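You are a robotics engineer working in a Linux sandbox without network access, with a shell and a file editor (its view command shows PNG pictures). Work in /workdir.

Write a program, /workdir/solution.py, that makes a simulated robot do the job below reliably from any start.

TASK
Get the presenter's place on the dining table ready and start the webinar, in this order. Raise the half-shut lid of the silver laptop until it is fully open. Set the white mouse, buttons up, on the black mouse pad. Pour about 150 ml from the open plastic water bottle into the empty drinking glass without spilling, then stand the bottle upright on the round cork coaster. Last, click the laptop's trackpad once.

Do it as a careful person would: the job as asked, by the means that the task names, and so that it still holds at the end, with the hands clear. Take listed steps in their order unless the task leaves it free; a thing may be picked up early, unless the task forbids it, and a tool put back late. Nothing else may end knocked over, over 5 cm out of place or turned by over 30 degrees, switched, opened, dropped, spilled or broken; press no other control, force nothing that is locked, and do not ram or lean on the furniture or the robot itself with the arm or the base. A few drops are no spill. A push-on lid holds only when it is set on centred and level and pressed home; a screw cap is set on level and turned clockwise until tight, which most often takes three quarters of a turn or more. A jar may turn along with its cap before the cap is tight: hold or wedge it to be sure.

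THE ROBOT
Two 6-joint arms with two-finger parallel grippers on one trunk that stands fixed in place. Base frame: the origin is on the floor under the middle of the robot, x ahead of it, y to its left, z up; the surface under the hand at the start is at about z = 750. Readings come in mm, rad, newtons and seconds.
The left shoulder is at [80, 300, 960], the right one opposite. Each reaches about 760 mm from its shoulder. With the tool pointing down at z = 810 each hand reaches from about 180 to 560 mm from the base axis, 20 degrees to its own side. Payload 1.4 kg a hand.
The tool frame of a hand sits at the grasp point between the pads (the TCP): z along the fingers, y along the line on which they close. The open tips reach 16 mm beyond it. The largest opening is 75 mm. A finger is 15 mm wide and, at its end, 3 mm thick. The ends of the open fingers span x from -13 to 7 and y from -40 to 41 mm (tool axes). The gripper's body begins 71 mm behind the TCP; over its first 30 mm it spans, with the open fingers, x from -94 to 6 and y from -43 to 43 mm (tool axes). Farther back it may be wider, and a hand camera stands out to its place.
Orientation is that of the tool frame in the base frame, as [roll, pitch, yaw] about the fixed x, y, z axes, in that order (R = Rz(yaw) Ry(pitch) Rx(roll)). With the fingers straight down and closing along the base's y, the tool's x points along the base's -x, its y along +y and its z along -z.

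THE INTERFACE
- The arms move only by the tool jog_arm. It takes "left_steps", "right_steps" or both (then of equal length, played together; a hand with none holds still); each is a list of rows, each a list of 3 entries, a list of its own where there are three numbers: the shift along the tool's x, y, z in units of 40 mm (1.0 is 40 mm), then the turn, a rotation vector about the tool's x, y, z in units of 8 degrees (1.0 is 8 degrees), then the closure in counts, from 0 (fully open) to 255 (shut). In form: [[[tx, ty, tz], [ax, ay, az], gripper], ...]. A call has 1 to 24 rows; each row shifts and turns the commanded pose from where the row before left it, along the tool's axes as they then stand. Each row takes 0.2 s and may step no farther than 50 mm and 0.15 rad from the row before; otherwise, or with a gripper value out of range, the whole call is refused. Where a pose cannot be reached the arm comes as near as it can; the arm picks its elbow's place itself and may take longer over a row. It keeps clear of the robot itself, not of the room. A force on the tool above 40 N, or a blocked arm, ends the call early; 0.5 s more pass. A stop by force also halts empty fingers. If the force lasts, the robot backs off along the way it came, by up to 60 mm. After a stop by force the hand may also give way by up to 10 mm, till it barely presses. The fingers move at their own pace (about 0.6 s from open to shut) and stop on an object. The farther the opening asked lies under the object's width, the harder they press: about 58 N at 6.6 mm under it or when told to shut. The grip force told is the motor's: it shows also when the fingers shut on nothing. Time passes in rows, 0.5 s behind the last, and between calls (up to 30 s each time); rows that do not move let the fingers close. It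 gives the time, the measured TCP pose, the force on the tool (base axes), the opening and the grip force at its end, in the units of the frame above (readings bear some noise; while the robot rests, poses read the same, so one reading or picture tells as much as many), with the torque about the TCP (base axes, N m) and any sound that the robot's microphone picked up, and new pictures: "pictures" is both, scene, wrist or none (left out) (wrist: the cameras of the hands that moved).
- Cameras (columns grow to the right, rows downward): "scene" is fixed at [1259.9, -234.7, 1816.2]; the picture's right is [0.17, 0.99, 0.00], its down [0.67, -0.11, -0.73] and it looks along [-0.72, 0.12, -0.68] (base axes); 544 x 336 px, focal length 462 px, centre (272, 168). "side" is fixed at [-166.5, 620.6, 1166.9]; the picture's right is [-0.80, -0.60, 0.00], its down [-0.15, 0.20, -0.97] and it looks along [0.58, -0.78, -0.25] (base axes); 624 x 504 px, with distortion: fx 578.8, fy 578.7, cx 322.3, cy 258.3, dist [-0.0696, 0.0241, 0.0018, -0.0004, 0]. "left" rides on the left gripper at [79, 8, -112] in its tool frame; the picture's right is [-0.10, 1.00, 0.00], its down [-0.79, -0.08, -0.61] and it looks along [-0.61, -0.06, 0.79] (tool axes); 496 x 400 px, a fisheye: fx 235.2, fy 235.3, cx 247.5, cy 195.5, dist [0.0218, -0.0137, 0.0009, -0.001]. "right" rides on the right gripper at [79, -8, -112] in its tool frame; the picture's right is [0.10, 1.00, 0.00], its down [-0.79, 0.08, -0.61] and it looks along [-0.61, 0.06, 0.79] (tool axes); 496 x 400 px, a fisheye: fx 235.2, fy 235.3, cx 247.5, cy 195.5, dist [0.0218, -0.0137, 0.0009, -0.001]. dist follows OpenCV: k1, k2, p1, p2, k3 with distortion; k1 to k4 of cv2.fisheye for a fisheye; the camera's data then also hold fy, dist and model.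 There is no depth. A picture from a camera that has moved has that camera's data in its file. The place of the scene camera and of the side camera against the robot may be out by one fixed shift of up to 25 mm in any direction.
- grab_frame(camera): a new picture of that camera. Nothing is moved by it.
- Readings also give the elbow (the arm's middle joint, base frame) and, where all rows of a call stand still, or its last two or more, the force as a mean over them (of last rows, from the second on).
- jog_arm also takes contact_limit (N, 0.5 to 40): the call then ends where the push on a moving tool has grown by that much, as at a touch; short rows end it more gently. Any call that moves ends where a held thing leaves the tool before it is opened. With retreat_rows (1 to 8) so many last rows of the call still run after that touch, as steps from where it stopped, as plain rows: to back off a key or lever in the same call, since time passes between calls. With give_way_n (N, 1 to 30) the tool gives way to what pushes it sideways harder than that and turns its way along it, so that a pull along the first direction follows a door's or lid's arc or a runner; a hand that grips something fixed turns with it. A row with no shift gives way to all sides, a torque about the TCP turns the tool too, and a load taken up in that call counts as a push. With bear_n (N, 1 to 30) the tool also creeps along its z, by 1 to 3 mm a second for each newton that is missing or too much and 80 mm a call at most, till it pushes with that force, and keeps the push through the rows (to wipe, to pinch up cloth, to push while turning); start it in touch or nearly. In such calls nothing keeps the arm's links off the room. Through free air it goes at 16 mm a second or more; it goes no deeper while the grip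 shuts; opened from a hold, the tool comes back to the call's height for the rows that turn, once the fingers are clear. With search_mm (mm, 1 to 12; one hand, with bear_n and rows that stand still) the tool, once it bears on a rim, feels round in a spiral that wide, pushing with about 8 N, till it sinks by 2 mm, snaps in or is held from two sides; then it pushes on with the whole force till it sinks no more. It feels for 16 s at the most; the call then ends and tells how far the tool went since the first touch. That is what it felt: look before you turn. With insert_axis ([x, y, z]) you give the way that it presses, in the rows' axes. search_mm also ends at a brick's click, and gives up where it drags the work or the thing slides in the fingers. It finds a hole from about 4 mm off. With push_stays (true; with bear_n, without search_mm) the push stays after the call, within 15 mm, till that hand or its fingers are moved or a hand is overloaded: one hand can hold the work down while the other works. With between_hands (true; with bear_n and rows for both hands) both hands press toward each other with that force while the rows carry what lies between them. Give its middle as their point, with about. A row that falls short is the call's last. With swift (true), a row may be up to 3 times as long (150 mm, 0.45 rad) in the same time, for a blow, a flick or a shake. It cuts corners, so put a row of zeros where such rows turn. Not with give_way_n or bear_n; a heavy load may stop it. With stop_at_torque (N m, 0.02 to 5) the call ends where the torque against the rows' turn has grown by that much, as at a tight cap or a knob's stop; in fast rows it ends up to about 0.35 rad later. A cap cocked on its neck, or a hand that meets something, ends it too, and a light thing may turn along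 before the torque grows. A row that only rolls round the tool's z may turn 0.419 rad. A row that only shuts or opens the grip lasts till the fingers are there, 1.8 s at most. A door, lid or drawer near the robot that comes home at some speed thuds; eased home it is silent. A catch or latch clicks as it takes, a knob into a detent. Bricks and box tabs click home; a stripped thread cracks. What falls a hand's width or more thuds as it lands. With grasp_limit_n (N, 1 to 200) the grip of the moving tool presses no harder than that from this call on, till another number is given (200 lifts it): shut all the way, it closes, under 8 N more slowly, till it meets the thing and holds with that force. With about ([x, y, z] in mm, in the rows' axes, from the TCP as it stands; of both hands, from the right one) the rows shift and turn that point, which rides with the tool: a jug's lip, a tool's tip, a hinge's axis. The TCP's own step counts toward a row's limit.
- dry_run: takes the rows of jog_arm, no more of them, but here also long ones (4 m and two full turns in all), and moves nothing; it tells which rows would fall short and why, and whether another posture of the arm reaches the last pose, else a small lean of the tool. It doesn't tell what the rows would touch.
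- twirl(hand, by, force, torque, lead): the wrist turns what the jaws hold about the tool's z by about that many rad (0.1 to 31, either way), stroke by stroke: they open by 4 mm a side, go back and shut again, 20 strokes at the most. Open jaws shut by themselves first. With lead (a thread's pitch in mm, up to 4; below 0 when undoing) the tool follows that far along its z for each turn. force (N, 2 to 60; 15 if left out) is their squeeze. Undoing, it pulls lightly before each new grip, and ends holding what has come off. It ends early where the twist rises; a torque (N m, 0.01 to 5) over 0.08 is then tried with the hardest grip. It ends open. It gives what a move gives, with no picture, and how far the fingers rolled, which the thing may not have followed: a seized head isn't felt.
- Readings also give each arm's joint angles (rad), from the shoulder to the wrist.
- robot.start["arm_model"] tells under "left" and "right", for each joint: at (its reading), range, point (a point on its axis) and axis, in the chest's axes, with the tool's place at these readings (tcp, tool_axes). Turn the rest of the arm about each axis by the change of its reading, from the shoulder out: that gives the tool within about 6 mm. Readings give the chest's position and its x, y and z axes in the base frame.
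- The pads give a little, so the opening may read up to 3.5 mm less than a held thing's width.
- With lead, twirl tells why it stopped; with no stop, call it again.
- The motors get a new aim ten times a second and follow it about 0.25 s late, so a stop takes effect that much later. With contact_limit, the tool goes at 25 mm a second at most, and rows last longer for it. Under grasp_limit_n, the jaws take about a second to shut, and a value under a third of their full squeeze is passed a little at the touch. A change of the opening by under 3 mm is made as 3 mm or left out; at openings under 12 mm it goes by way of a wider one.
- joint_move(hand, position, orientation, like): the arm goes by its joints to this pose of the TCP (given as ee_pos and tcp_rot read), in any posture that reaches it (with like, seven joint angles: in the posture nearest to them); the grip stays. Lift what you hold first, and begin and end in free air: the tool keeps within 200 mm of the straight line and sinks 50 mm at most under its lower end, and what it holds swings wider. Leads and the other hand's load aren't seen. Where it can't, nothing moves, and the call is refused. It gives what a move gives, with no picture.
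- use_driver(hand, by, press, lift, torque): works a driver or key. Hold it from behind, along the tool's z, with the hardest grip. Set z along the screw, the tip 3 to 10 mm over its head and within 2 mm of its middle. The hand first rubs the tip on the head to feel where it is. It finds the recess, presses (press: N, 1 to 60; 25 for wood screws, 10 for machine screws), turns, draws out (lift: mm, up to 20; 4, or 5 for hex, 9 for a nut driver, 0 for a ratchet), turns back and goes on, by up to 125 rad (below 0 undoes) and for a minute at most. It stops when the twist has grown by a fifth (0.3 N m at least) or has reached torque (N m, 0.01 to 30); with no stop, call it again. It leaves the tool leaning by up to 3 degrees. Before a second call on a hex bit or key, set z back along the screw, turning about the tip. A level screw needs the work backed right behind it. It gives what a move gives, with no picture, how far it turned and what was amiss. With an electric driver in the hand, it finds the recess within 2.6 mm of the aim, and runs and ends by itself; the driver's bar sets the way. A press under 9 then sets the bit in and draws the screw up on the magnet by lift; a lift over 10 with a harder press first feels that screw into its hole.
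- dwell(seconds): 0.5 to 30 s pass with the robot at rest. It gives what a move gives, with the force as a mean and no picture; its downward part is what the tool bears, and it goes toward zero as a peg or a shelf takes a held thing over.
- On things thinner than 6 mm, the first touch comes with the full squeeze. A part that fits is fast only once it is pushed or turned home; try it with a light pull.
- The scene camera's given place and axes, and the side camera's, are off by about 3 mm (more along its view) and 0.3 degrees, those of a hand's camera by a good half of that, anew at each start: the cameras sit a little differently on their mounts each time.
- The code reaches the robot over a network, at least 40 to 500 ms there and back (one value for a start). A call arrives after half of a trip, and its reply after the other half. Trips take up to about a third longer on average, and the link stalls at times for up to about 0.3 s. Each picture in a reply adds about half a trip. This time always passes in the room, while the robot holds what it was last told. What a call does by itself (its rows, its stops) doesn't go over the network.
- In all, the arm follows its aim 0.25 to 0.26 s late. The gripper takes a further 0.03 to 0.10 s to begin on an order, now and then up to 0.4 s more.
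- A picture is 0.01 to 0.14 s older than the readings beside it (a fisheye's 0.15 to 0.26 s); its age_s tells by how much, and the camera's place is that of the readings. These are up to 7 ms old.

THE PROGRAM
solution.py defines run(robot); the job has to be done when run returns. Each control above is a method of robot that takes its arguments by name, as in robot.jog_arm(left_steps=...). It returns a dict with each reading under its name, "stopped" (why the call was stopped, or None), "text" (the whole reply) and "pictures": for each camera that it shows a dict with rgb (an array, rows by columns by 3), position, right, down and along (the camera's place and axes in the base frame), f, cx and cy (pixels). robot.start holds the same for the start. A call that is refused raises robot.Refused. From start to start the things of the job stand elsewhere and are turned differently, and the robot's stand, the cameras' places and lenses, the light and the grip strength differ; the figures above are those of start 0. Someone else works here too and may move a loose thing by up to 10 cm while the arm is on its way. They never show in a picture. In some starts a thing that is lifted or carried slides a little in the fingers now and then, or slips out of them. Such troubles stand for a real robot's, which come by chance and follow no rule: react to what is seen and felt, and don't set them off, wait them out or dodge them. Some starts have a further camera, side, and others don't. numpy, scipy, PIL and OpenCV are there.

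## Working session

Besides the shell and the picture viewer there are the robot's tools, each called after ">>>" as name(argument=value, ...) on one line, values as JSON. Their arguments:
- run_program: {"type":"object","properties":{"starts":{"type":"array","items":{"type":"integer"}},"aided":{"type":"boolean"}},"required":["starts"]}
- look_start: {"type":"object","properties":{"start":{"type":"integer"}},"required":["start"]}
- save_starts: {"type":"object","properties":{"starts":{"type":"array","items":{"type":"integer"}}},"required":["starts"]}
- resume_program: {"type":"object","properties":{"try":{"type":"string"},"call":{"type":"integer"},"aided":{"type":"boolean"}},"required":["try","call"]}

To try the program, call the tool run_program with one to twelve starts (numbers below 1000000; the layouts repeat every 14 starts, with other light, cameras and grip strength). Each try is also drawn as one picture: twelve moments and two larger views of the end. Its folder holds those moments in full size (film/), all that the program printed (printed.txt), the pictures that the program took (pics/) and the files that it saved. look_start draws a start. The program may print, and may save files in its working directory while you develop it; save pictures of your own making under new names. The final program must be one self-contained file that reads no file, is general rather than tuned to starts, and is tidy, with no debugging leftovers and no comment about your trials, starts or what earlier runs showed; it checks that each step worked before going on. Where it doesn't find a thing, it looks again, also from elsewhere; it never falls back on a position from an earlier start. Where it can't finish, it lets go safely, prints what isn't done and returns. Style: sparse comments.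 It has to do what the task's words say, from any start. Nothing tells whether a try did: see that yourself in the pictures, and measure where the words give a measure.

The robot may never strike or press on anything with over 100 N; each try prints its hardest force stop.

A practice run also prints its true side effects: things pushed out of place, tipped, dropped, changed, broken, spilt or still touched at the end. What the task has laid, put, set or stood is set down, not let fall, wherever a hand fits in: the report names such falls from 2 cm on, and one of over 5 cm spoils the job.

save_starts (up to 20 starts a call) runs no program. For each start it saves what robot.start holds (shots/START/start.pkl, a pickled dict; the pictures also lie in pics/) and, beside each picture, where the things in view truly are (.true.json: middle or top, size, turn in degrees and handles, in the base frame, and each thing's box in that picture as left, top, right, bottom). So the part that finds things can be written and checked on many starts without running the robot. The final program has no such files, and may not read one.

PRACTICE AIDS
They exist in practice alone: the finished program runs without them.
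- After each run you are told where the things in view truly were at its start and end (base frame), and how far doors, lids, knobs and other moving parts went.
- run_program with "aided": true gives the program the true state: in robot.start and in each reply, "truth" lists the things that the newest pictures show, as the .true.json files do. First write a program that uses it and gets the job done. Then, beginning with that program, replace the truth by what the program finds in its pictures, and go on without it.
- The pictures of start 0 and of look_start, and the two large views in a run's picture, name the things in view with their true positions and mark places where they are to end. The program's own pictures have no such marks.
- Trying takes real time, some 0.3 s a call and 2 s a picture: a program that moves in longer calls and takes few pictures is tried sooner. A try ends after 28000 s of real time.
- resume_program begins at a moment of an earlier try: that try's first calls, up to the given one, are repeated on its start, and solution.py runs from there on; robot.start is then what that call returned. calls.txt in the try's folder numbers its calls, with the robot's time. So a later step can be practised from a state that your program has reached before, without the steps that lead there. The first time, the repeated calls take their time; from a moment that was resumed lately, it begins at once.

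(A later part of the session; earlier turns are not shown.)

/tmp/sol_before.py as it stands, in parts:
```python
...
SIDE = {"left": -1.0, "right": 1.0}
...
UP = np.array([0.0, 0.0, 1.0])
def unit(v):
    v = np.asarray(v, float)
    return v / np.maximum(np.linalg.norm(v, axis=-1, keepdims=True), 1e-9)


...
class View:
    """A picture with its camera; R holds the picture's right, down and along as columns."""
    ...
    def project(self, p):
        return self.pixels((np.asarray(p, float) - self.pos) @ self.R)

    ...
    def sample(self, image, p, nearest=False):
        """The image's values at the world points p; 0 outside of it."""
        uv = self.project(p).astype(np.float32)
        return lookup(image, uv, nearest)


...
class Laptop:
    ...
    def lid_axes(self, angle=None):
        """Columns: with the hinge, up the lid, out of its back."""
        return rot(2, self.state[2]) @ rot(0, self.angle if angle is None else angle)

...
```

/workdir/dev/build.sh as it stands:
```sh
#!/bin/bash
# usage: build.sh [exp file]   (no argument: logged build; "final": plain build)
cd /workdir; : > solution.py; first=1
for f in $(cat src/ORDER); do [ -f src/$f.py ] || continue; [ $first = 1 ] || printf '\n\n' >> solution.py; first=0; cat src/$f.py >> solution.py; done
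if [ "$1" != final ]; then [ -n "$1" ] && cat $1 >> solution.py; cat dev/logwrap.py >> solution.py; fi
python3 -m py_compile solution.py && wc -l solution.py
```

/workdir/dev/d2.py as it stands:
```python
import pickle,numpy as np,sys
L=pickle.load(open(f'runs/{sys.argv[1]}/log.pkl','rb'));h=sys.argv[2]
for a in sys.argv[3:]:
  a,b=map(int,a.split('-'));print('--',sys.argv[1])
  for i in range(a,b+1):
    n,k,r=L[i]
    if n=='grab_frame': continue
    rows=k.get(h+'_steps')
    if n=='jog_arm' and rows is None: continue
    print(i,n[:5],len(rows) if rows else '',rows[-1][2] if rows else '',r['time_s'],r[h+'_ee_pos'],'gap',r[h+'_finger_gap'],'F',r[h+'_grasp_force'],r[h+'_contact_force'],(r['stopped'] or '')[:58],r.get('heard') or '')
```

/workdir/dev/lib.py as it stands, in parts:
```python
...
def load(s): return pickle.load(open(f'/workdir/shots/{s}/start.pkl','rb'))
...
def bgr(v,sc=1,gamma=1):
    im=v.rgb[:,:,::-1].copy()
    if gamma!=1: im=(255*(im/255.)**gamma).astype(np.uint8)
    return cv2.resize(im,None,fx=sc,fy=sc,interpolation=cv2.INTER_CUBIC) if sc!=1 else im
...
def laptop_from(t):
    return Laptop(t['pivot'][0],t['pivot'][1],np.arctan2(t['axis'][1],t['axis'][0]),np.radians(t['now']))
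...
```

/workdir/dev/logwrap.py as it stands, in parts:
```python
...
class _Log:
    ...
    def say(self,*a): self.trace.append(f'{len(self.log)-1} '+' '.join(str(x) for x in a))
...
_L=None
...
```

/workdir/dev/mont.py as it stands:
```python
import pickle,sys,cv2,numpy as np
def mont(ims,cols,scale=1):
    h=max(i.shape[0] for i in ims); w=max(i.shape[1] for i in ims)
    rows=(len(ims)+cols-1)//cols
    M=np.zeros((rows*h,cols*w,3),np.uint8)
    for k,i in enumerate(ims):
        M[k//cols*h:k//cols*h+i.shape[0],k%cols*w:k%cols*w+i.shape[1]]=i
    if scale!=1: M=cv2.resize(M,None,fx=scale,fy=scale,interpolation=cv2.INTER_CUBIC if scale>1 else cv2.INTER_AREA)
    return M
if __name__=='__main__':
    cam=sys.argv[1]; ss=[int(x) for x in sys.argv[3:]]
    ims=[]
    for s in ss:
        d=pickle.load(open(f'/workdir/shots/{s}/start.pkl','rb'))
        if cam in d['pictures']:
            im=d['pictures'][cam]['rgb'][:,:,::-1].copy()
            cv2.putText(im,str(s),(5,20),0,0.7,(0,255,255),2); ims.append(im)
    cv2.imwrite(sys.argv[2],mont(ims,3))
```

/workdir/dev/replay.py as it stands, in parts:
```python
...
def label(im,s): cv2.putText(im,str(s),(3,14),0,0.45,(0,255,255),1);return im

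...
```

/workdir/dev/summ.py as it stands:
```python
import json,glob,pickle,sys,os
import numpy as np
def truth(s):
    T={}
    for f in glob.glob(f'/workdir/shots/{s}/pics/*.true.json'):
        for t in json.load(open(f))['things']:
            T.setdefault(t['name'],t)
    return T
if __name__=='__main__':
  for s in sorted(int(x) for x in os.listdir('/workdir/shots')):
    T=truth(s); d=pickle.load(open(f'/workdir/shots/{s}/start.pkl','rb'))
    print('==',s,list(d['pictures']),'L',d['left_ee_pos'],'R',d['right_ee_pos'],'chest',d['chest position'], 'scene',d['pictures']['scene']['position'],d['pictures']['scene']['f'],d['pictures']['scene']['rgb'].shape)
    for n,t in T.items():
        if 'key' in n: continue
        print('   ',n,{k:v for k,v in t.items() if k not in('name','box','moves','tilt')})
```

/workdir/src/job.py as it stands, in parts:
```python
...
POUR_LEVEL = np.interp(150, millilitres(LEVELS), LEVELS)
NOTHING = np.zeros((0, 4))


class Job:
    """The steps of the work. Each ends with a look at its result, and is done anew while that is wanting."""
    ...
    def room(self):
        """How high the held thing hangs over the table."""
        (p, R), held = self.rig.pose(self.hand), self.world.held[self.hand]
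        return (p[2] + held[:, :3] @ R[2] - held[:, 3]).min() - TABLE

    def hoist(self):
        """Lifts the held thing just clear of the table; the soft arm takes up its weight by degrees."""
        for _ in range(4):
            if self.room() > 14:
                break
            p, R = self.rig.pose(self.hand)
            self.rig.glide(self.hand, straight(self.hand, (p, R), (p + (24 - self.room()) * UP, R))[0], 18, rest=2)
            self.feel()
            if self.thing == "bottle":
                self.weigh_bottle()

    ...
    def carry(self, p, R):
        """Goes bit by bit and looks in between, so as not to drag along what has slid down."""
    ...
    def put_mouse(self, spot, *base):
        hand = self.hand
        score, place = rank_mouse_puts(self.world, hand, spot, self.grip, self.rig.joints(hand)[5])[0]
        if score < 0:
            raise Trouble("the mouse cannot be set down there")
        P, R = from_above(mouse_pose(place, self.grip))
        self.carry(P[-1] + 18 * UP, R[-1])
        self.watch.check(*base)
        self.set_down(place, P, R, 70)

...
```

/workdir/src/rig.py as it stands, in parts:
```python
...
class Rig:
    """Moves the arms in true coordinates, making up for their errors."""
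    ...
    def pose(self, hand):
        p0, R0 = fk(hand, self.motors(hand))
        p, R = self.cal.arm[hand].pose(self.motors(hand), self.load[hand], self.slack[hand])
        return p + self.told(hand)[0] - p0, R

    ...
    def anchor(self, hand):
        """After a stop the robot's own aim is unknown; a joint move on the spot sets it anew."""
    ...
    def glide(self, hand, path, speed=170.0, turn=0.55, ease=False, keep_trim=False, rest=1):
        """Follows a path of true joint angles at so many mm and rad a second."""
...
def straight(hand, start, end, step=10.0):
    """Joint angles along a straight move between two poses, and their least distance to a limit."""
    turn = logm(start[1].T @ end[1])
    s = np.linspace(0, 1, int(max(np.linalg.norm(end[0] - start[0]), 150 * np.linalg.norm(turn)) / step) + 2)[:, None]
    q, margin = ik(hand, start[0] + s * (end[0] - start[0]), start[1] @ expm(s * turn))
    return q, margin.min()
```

View /workdir/runs/040_start146/film.png

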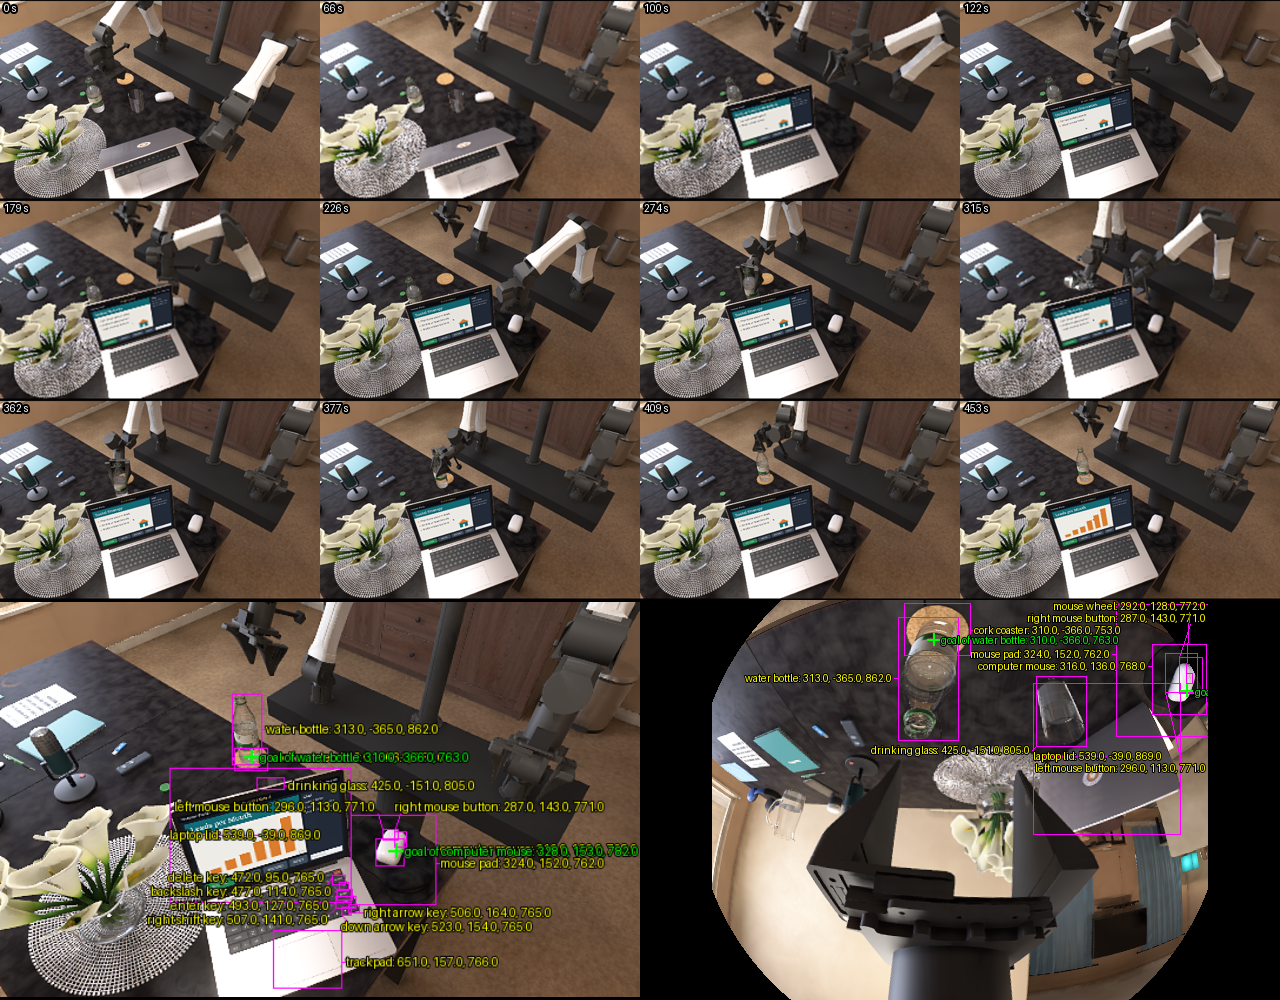

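```bash
cd /workdir && export OMP_NUM_THREADS=1 OPENBLAS_NUM_THREADS=1; cat > dev/scr.py <<'E'
# screen in every scene picture between two calls
exec(open('/workdir/dev/lib.py').read())
run=sys.argv[1];a0,b0=int(sys.argv[2]),int(sys.argv[3]);cam=sys.argv[4] if len(sys.argv)>4 else 'scene'
log=pickle.load(open(f'runs/{run}/log.pkl','rb'));ims=[]
L=laptop_from(truth(int(run.split('start')[1])%14)['laptop lid'])
for i in range(a0,min(b0,len(log)-1)+1):
    p=(log[i][2].get('pictures') or {}).get(cam)
    if p is None: continue
    v=View(p);a,b=np.meshgrid(np.linspace(-1,1,150)*185,np.linspace(250,0,100));ax=L.lid_axes(np.radians(107))
    uv=v.project(L.hinge-a[...,None]*ax[:,0]+b[...,None]*ax[:,1]).astype(np.float32)
    ims.append(label(cv2.remap(bgr(v),uv,None,cv2.INTER_CUBIC),f'{i}'))
n=min(len(ims),8)
while len(ims)%n: ims.append(0*ims[0])
cv2.imwrite('view/a.png',np.vstack([np.hstack(ims[k:k+n]) for k in range(0,len(ims),n)]))
E
python3 dev/scr.py 040_start146 60 175; sed -n 1,40p runs/040_start146/trace.txt | cut -c1-170; python3 dev/d2.py 040_start146 left 92-104
```

```text
30 survey set() lap [555.  -6.]; bot [ 552. -306.]; gla [ 422. -152.]; mou [274. -95.]; coa [ 309. -366.]; pad [325. 150.] [27s]
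36 check ('laptop',) lap [555.  -6.]; bot [ 552. -306.]; gla [ 422. -152.]; mou [274. -95.]; coa [ 309. -366.]; pad [325. 150.] [1s]
36 choose rank_forks['left', [-1.0, 0.26, -1.0]] [0s]
42 check ('laptop',) lap [556.  -5.]; bot [ 552. -306.]; gla [ 422. -152.]; mou [274. -95.]; coa [ 309. -366.]; pad [325. 150.] [1s]
48 check ('laptop',) lap [555.  -5.]; bot [ 552. -306.]; gla [ 422. -152.]; mou [274. -95.]; coa [ 309. -366.]; pad [325. 150.] [1s]
55 reach ('left', 'laptop') err [-0.   0.1 -0.9] [2s]
61 check ('laptop',) lap [555.  -7.]; bot [ 552. -306.]; gla [ 422. -152.]; mou [274. -95.]; coa [ 309. -366.]; pad [325. 150.] [1s]
67 check ('laptop',) lap [554.  -6.]; bot [ 552. -306.]; gla [ 422. -152.]; mou [274. -95.]; coa [ 309. -366.]; pad [325. 150.] [1s]
67 open_lid END t=100.2 [6s]
74 check ('mouse', 'pad') lap [554.  -6.]; bot [ 552. -306.]; gla [ 422. -152.]; mou [274. -95.]; coa [ 309. -366.]; pad [322. 151.] [1s]
74 choose rank_mouse_holds['left', [3.14, 0.16, 0.0, 0.0]] [1s]
80 check ('mouse',) lap [554.  -6.]; bot [ 552. -306.]; gla [ 422. -152.]; mou [274. -94.]; coa [ 309. -366.]; pad [322. 151.] [1s]
87 check ('mouse',) lap [554.  -6.]; bot [ 552. -306.]; gla [ 422. -152.]; mou [274. -95.]; coa [ 309. -366.]; pad [322. 151.] [1s]
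95 reach ('left', 'mouse') err [-0.7  1.5 -1.9] [3s]
98 take ('left', 'mouse') gap 56.8 weigh 0.35 z 786 None [0s]
99 STOP stopped in row 8 (left hand): the held thing left the tool; the commanded pose is now the measured o
99 carry !! Again stopped in row 8 (left hand): the held thing left the tool; the commanded pose i 
99 move_mouse !! Again stopped in row 8 (left hand): the held thing left the tool; the commanded pose i 
112 seek ('mouse',) lap [554.  -6.]; bot [ 552. -306.]; gla [ 422. -152.]; coa [ 309. -366.]; pad [322. 151.]; mou [267. -33.] [1s]
116 check ('mouse', 'pad') lap [554.  -6.]; bot [ 552. -306.]; gla [ 422. -152.]; coa [ 309. -366.]; pad [321. 150.]; mou [267. -33.] [1s]
116 choose rank_mouse_holds['left', [3.14, 0.0, 0.0, 0.0]] [1s]
123 check ('mouse',) lap [554.  -6.]; bot [ 552. -306.]; gla [ 422. -152.]; coa [ 309. -366.]; pad [321. 150.]; mou [267. -32.] [1s]
130 check ('mouse',) lap [554.  -6.]; bot [ 552. -306.]; gla [ 422. -152.]; coa [ 309. -366.]; pad [321. 150.]; mou [267. -32.] [1s]
135 reach ('left', 'mouse') err [ 0.3 -1.  -0.1] [3s]
137 take ('left', 'mouse') gap 56.8 weigh 0.35 z 784 None [0s]
142 check () lap [554.  -6.]; bot [ 552. -306.]; gla [ 422. -152.]; coa [ 309. -366.]; pad [321. 150.] [1s]
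147 check () lap [554.  -6.]; bot [ 552. -306.]; gla [ 422. -152.]; coa [ 309. -366.]; pad [321. 150.] [1s]
153 check () lap [554.  -6.]; bot [ 552. -306.]; gla [ 422. -152.]; coa [ 309. -366.]; pad [321. 150.] [1s]
153 carry err [ 0.3 -0.1  1.7] [5s]
157 check ('pad',) lap [554.  -6.]; bot [ 552. -306.]; gla [ 422. -152.]; coa [ 309. -366.]; pad [323. 150.] [1s]
164 set_down [312.8 132.1 754.    3.4] [0s]
168 check ('mouse',) lap [554.  -6.]; bot [ 552. -306.]; gla [ 422. -152.]; coa [ 309. -366.]; pad [323. 150.]; mou [314. 134.] [1s]
168 move_mouse END t=225.6 [12s]
175 check ('glass', 'bottle') lap [554.  -6.]; bot [ 553. -306.]; gla [ 422. -152.]; coa [ 309. -366.]; pad [323. 150.]; mou [314. 134.] [1s]
175 plan_bottle ['right', [0.31, 105.0, 14.0], -0.01, 0] [1s]
181 check () lap [554.  -6.]; bot [ 553. -306.]; gla [ 422. -152.]; coa [ 309. -366.]; pad [323. 150.]; mou [314. 134.] [1s]
186 check ('bottle',) lap [554.  -6.]; bot [ 552. -306.]; gla [ 422. -152.]; coa [ 309. -366.]; pad [323. 150.]; mou [314. 134.] [1s]
193 check ('bottle',) lap [554.  -6.]; bot [ 553. -306.]; gla [ 422. -152.]; coa [ 309. -366.]; pad [323. 150.]; mou [314. 134.] [1s]
195 reach ('right', 'bottle') err [0.8 0.7 0.1] [4s]
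198 take ('right', 'bottle') gap 60.4 weigh 0.45 z 866 None [0s]
-- 040_start146
92 jog_a 8 16 130.2 [273.8, -103.3, 778.5] gap 70.0 F 0.1 [-0.5, -1.2, 1.1]  
93 jog_a 2 16 131.1 [272.8, -101.1, 775.4] gap 70.0 F 0.1 [0.7, -0.4, 0.9]  
94 jog_a 2 16 132.1 [270.7, -97.4, 772.2] gap 70.0 F 0.0 [-1.4, 4.4, 0.6]  
95 jog_a 2 16 133.1 [271.2, -97.7, 772.5] gap 70.0 F 0.3 [1.0, -2.1, 0.8]  
96 jog_a 3 255 135.4 [270.9, -99.0, 772.1] gap 56.8 F 16.6 [-1.1, -0.3, 0.4]  
97 jog_a 10 255 138.0 [269.6, -95.5, 789.2] gap 56.8 F 16.9 [-0.5, 0.7, -3.5]  
98 jog_a 6 255 139.8 [268.2, -93.7, 793.2] gap 56.8 F 17.0 [-1.1, -1.1, -1.6]  
99 jog_a 8 255 142.6 [252.2, -15.0, 791.2] gap 48.2 F 0.6 [1.0, -1.2, -0.8] stopped in row 8 (left hand): the held thing left the tool 
100 joint   143.4 [251.6, -15.5, 791.1] gap 36.2 F 0.2 [-0.9, 1.4, -1.3]  
101 jog_a 8 255 145.6 [250.8, -12.4, 874.2] gap 0.0 F 42.8 [2.3, -3.2, -1.1]  
102 jog_a 3 0 147.2 [250.3, -12.7, 874.5] gap 75.0 F 0.0 [0.1, -0.3, -1.1]  
103 jog_a 17 0 151.5 [265.1, 322.0, 1057.4] gap 75.0 F 0.1 [1.3, 0.3, 2.7]  Traceback (most recent call last):
  File "/workdir/dev/scr.py", line 11, in <module>
    ims.append(label(cv2.remap(bgr(v),uv,None,cv2.INTER_CUBIC),f'{i}'))
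               ^^^^^
NameError: name 'label' is not defined
```

View /workdir/view/a.png

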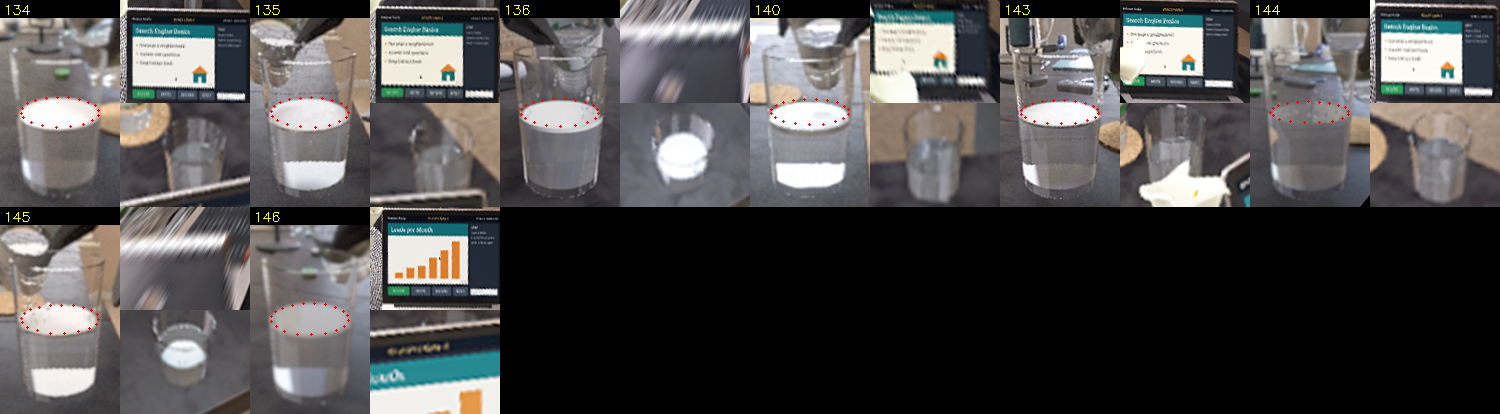

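```bash
cd /workdir && export OMP_NUM_THREADS=1 OPENBLAS_NUM_THREADS=1; sed -i "s#exec(open('/workdir/dev/lib.py').read())#exec(open('/workdir/dev/gauge.py').read().split('if __name__')[0])#" dev/scr.py; python3 dev/scr.py 040_start146 60 175
```

```text
(no output)
```

View /workdir/view/a.png

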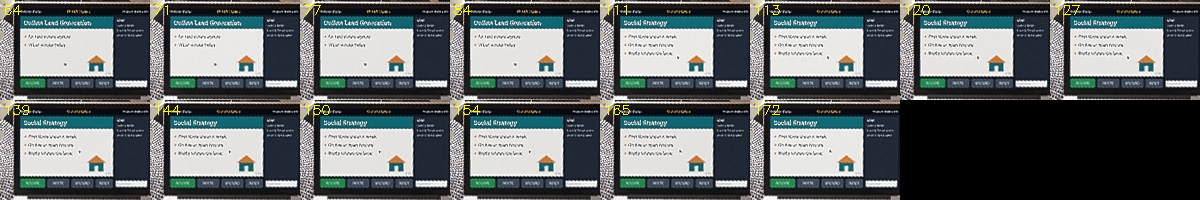

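```bash
cd /workdir && grep -l "set the mouse on its pad" runs/*/printed.txt | while read f; do echo "$f: $(grep 'set the mouse' $f | cut -c40-130 | tr '\n' '|')"; done; ls runs | wc -l; du -sh runs; df -h . | tail -1
```

```text
runs/013_start38/printed.txt: : stopped in row 6 (left hand): the held thing left the tool; the commanded pose is now the|
runs/026_start100/printed.txt: r the water; stand the bottle on the coaster; click the trackpad|
runs/028_start118/printed.txt: : stopped in row 7 (left hand): the held thing left the tool; the commanded pose is now the|
runs/039_start134/printed.txt: : stopped in row 9 (left hand): the held thing left the tool; the commanded pose is now the|
runs/039_start136/printed.txt: : stopped in row 8 (left hand): the held thing left the tool; the commanded pose is now the|
runs/039_start139/printed.txt: : the mouse has slipped|
runs/040_start136/printed.txt: : stopped in row 7 (left hand): the held thing left the tool; the commanded pose is now the|
runs/040_start146/printed.txt: : stopped in row 8 (left hand): the held thing left the tool; the commanded pose is now the|
135
15G	runs
/dev/vda        252G   21G   61G  26% /
```

```bash
cd /workdir && export OMP_NUM_THREADS=1 OPENBLAS_NUM_THREADS=1; cat > dev/scr2.py <<'E'
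# the screen as seen by a hand camera just before the click and the last picture that shows it
exec(open('/workdir/dev/gauge.py').read().split('if __name__')[0])
ims=[]
for run in sorted(os.path.basename(p) for a in sys.argv[1:] for p in glob.glob('runs/'+a)):
    log=pickle.load(open(f'runs/{run}/log.pkl','rb'));L=laptop_from(truth(int(run.split('start')[1])%14)['laptop lid'])
    a,b=np.meshgrid(np.linspace(-1,1,170)*200,np.linspace(270,-10,120));ax=L.lid_axes(np.radians(107));P=L.hinge-a[...,None]*ax[:,0]+b[...,None]*ax[:,1]
    best=[]
    for i in range(70,len(log)):
        for cam,p in (log[i][2].get('pictures') or {}).items():
            v=View(p,cam if cam in SIDE else None);d=v.pos-P[60,85];c=-unit(d)@ax[:,2]
            vis=(v.sample(v.free,P[::10,::10],True)>0).mean()
            if c>0.12 and vis>0.6: best.append((c*vis*v.f[0]/np.linalg.norm(d),i,cam,v))
    late=[x for x in best if x[1]>len(log)-45] or best
    if not late: ims.append(label(np.zeros((120,170,3),np.uint8),run));continue
    _,i,cam,v=max(late,key=lambda x:x[0])
    ims.append(label(cv2.remap(bgr(v),v.project(P).astype(np.float32),None,cv2.INTER_CUBIC),f'{run[:3]}_{run[9:]} {cam[0]}{i}/{len(log)}'))
n=min(len(ims),7)
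while len(ims)%n: ims.append(0*ims[0])
cv2.imwrite('view/a.png',np.vstack([np.hstack(ims[k:k+n]) for k in range(0,len(ims),n)]))
E
python3 dev/scr2.py 013_start38 028_start118 039_start134 039_start136 039_start139 040_start136 040_start146 040_start145
for r in 013_start38 028_start118 039_start134 039_start136 040_start136; do n=$(grep -m1 "STOP.*held thing" runs/$r/trace.txt | cut -d' ' -f1); [ -n "$n" ] && python3 dev/d2.py $r left $((n-1))-$((n+2)) | cut -c1-100; grep -E "take|seek" runs/$r/trace.txt | head -2 | sed 's/lap.*mou/mou/'; done
```

```text
-- 013_start38
92 jog_a 3 255 141.5 [302.1, 10.7, 769.4] gap 56.5 F 17.6 [1.8, -2.3, 0.5]  
93 jog_a 6 255 144.7 [303.9, 11.4, 793.1] gap 30.1 F 0.1 [1.7, -1.5, -1.3] stopped in row 6 (left ha
94 joint   145.6 [303.6, 10.8, 794.5] gap 15.3 F 0.5 [2.8, -2.8, -0.8]  
95 jog_a 8 255 147.9 [302.8, 13.8, 875.7] gap 0.0 F 46.2 [-0.4, 0.4, -2.6]  
93 take !! Again stopped in row 6 (left hand): the held thing left the tool; the commanded pose i 
106 seek ('mouse',) mou -2,-2 [2s]
-- 028_start118
94 jog_a 16 255 142.3 [243.9, 102.8, 791.5] gap 55.7 F 16.8 [-1.5, 0.0, -1.1]  
95 jog_a 17 255 144.4 [272.6, 143.0, 794.0] gap 41.0 F 1.1 [0.0, -2.9, 1.6] stopped in row 7 (left h
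96 joint   145.3 [272.7, 142.1, 796.1] gap 29.1 F 0.5 [-2.9, 1.0, 2.8]  
97 jog_a 8 255 147.5 [270.8, 143.7, 878.9] gap 0.0 F 5.5 [-0.2, 0.9, -2.2]  
93 take ('left', 'mouse') gap 57.0 weigh 0.33 z 786 None [0s]
108 seek ('mouse',) mou [268. 145.] [1s]
-- 039_start134
91 jog_a 10 255 134.1 [263.6, -6.3, 791.9] gap 56.6 F 16.5 [-0.4, -0.6, -4.3]  
92 jog_a 23 255 137.6 [287.6, 58.8, 794.7] gap 38.6 F 0.0 [-1.0, 0.5, 0.3] stopped in row 9 (left ha
93 joint   138.4 [287.6, 59.4, 794.9] gap 26.5 F 0.0 [-2.7, 3.5, -1.2]  
94 jog_a 8 255 140.6 [286.3, 62.0, 879.6] gap 0.0 F 0.0 [-0.3, -0.6, -2.3]  
91 take ('left', 'mouse') gap 56.6 weigh 0.27 z 786 None [0s]
105 seek ('mouse',) mou [295.  27.] [2s]
-- 039_start136
91 jog_a 9 255 131.2 [301.2, 12.6, 790.8] gap 56.5 F 16.9 [1.7, -1.3, -2.6]  
92 jog_a 12 255 134.4 [259.1, 111.7, 791.1] gap 35.8 F 0.1 [-1.0, 1.4, 0.6] stopped in row 8 (left h
93 joint   135.2 [259.0, 111.4, 791.3] gap 24.2 F 0.1 [-2.4, 2.2, 0.4]  
94 jog_a 8 255 137.4 [258.1, 113.7, 877.1] gap 0.0 F 0.1 [0.3, 0.0, -1.5]  
91 take ('left', 'mouse') gap 56.5 weigh 0.34 z 787 None [0s]
105 seek ('mouse',) mou [281.  61.] [2s]
-- 040_start136
88 jog_a 10 255 124.6 [301.1, 12.4, 789.6] gap 56.6 F 17.9 [0.7, -1.6, -3.4]  
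89 jog_a 8 255 127.2 [269.4, 84.0, 787.6] gap 41.6 F 0.0 [-1.7, 2.1, 1.0] stopped in row 7 (left han
90 joint   128.0 [269.1, 83.8, 787.9] gap 29.6 F 0.0 [0.1, -0.9, -0.5]  
91 jog_a 8 255 130.1 [268.4, 85.9, 873.1] gap 0.0 F 0.0 [0.7, -0.7, -2.1]  
88 take ('left', 'mouse') gap 56.6 weigh 0.43 z 785 None [0s]
103 seek ('mouse',) mou [282.  41.] [1s]
```

View /workdir/view/a.png

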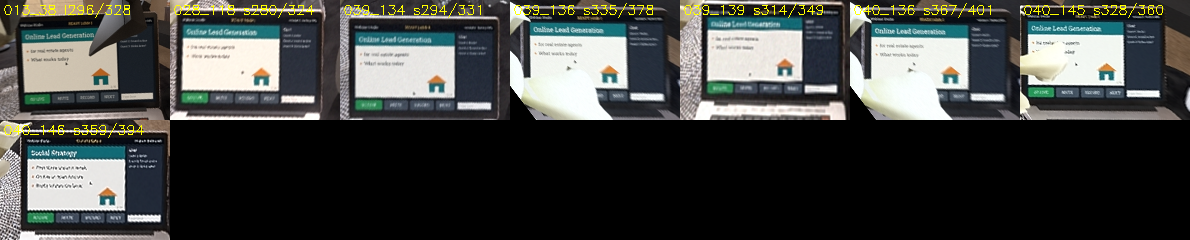

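```bash
cd /workdir && python3 - <<'E'
s=open('src/job.py').read()
s=s.replace('''NOTHING = np.zeros((0, 4))
''','''NOTHING = np.zeros((0, 4))
# The bottle rides low, so that it stays standing if it slips; the mouse so that the fingertips would then miss its buttons.
RIDE = {"bottle": 14, "mouse": 27}
''')
s=s.replace('''            if self.room() > 14:
                break
            p, R = self.rig.pose(self.hand)
            self.rig.glide(self.hand, straight(self.hand, (p, R), (p + (24 - self.room()) * UP, R))[0], 18, rest=2)''','''            (p, R), wanting = self.rig.pose(self.hand), RIDE[self.thing] - self.room()
            if wanting < 0:
                break
            self.rig.glide(self.hand, straight(self.hand, (p, R), (p + (wanting + 10) * UP, R))[0], 18, rest=2)''')
s=s.replace("self.carry(P[-1] + 18 * UP, R[-1])","self.carry(P[-1] + RIDE[\"mouse\"] * UP, R[-1])")
open('src/job.py','w').write(s)
E
cat > dev/inject.py <<'E'


_jog=Rig.jog;_carry=Job.carry;_S={'on':None,'n':0,'when':None}
def _carry2(self,p,R):
    if _S['when'] is None:
        h=int(abs(self.rig.robot.start['left_ee_pos'][0]*10+self.rig.robot.start['right_ee_pos'][1]*70+np.asarray(self.rig.robot.start['pictures']['scene']['rgb']).sum()))
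        g=np.random.default_rng(h);_S['when']={'mouse':[int(g.integers(0,2))],'bottle':[int(g.integers(0,4)),int(g.integers(8,13))]};_S['n']={'mouse':0,'bottle':0};_S['g']=g
    _S['on']=self
    try: return _carry(self,p,R)
    finally: _S['on']=None
def _jog2(self,hand,poses,rest=0,**o):
    job=_S['on'];poses=list(poses)
    if job and job.thing and hand==job.hand and len(poses)>1:
        k=_S['n'][job.thing];_S['n'][job.thing]+=1
        if k in _S['when'][job.thing]:
            force={'mouse':20,'bottle':35}[job.thing];real=self.robot.jog_arm;kind=int(_S['g'].integers(0,2)) if job.thing=='bottle' else 1
            def loose(**kw):
                rows=kw[hand+'_steps']
                if kind==0: kw['grasp_limit_n']=1
                else:
                    for r in rows[:3]: r[2]=int(255*(1-(job.width+7)/75))
                return real(**kw)
            self.anchor(hand);self.robot.jog_arm=loose;_L.say('INJECT',job.thing,kind)
            try: stopped=_jog(self,hand,poses,rest,**o)
            finally: del self.robot.jog_arm
            if kind==0: stopped=_jog(self,hand,[],1,grasp_limit_n=force) or stopped
            return stopped
    return _jog(self,hand,poses,rest,**o)
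Job.carry=_carry2;Rig.jog=_jog2
E
dev/build.sh dev/inject.py
```

```text
1931 solution.py
```

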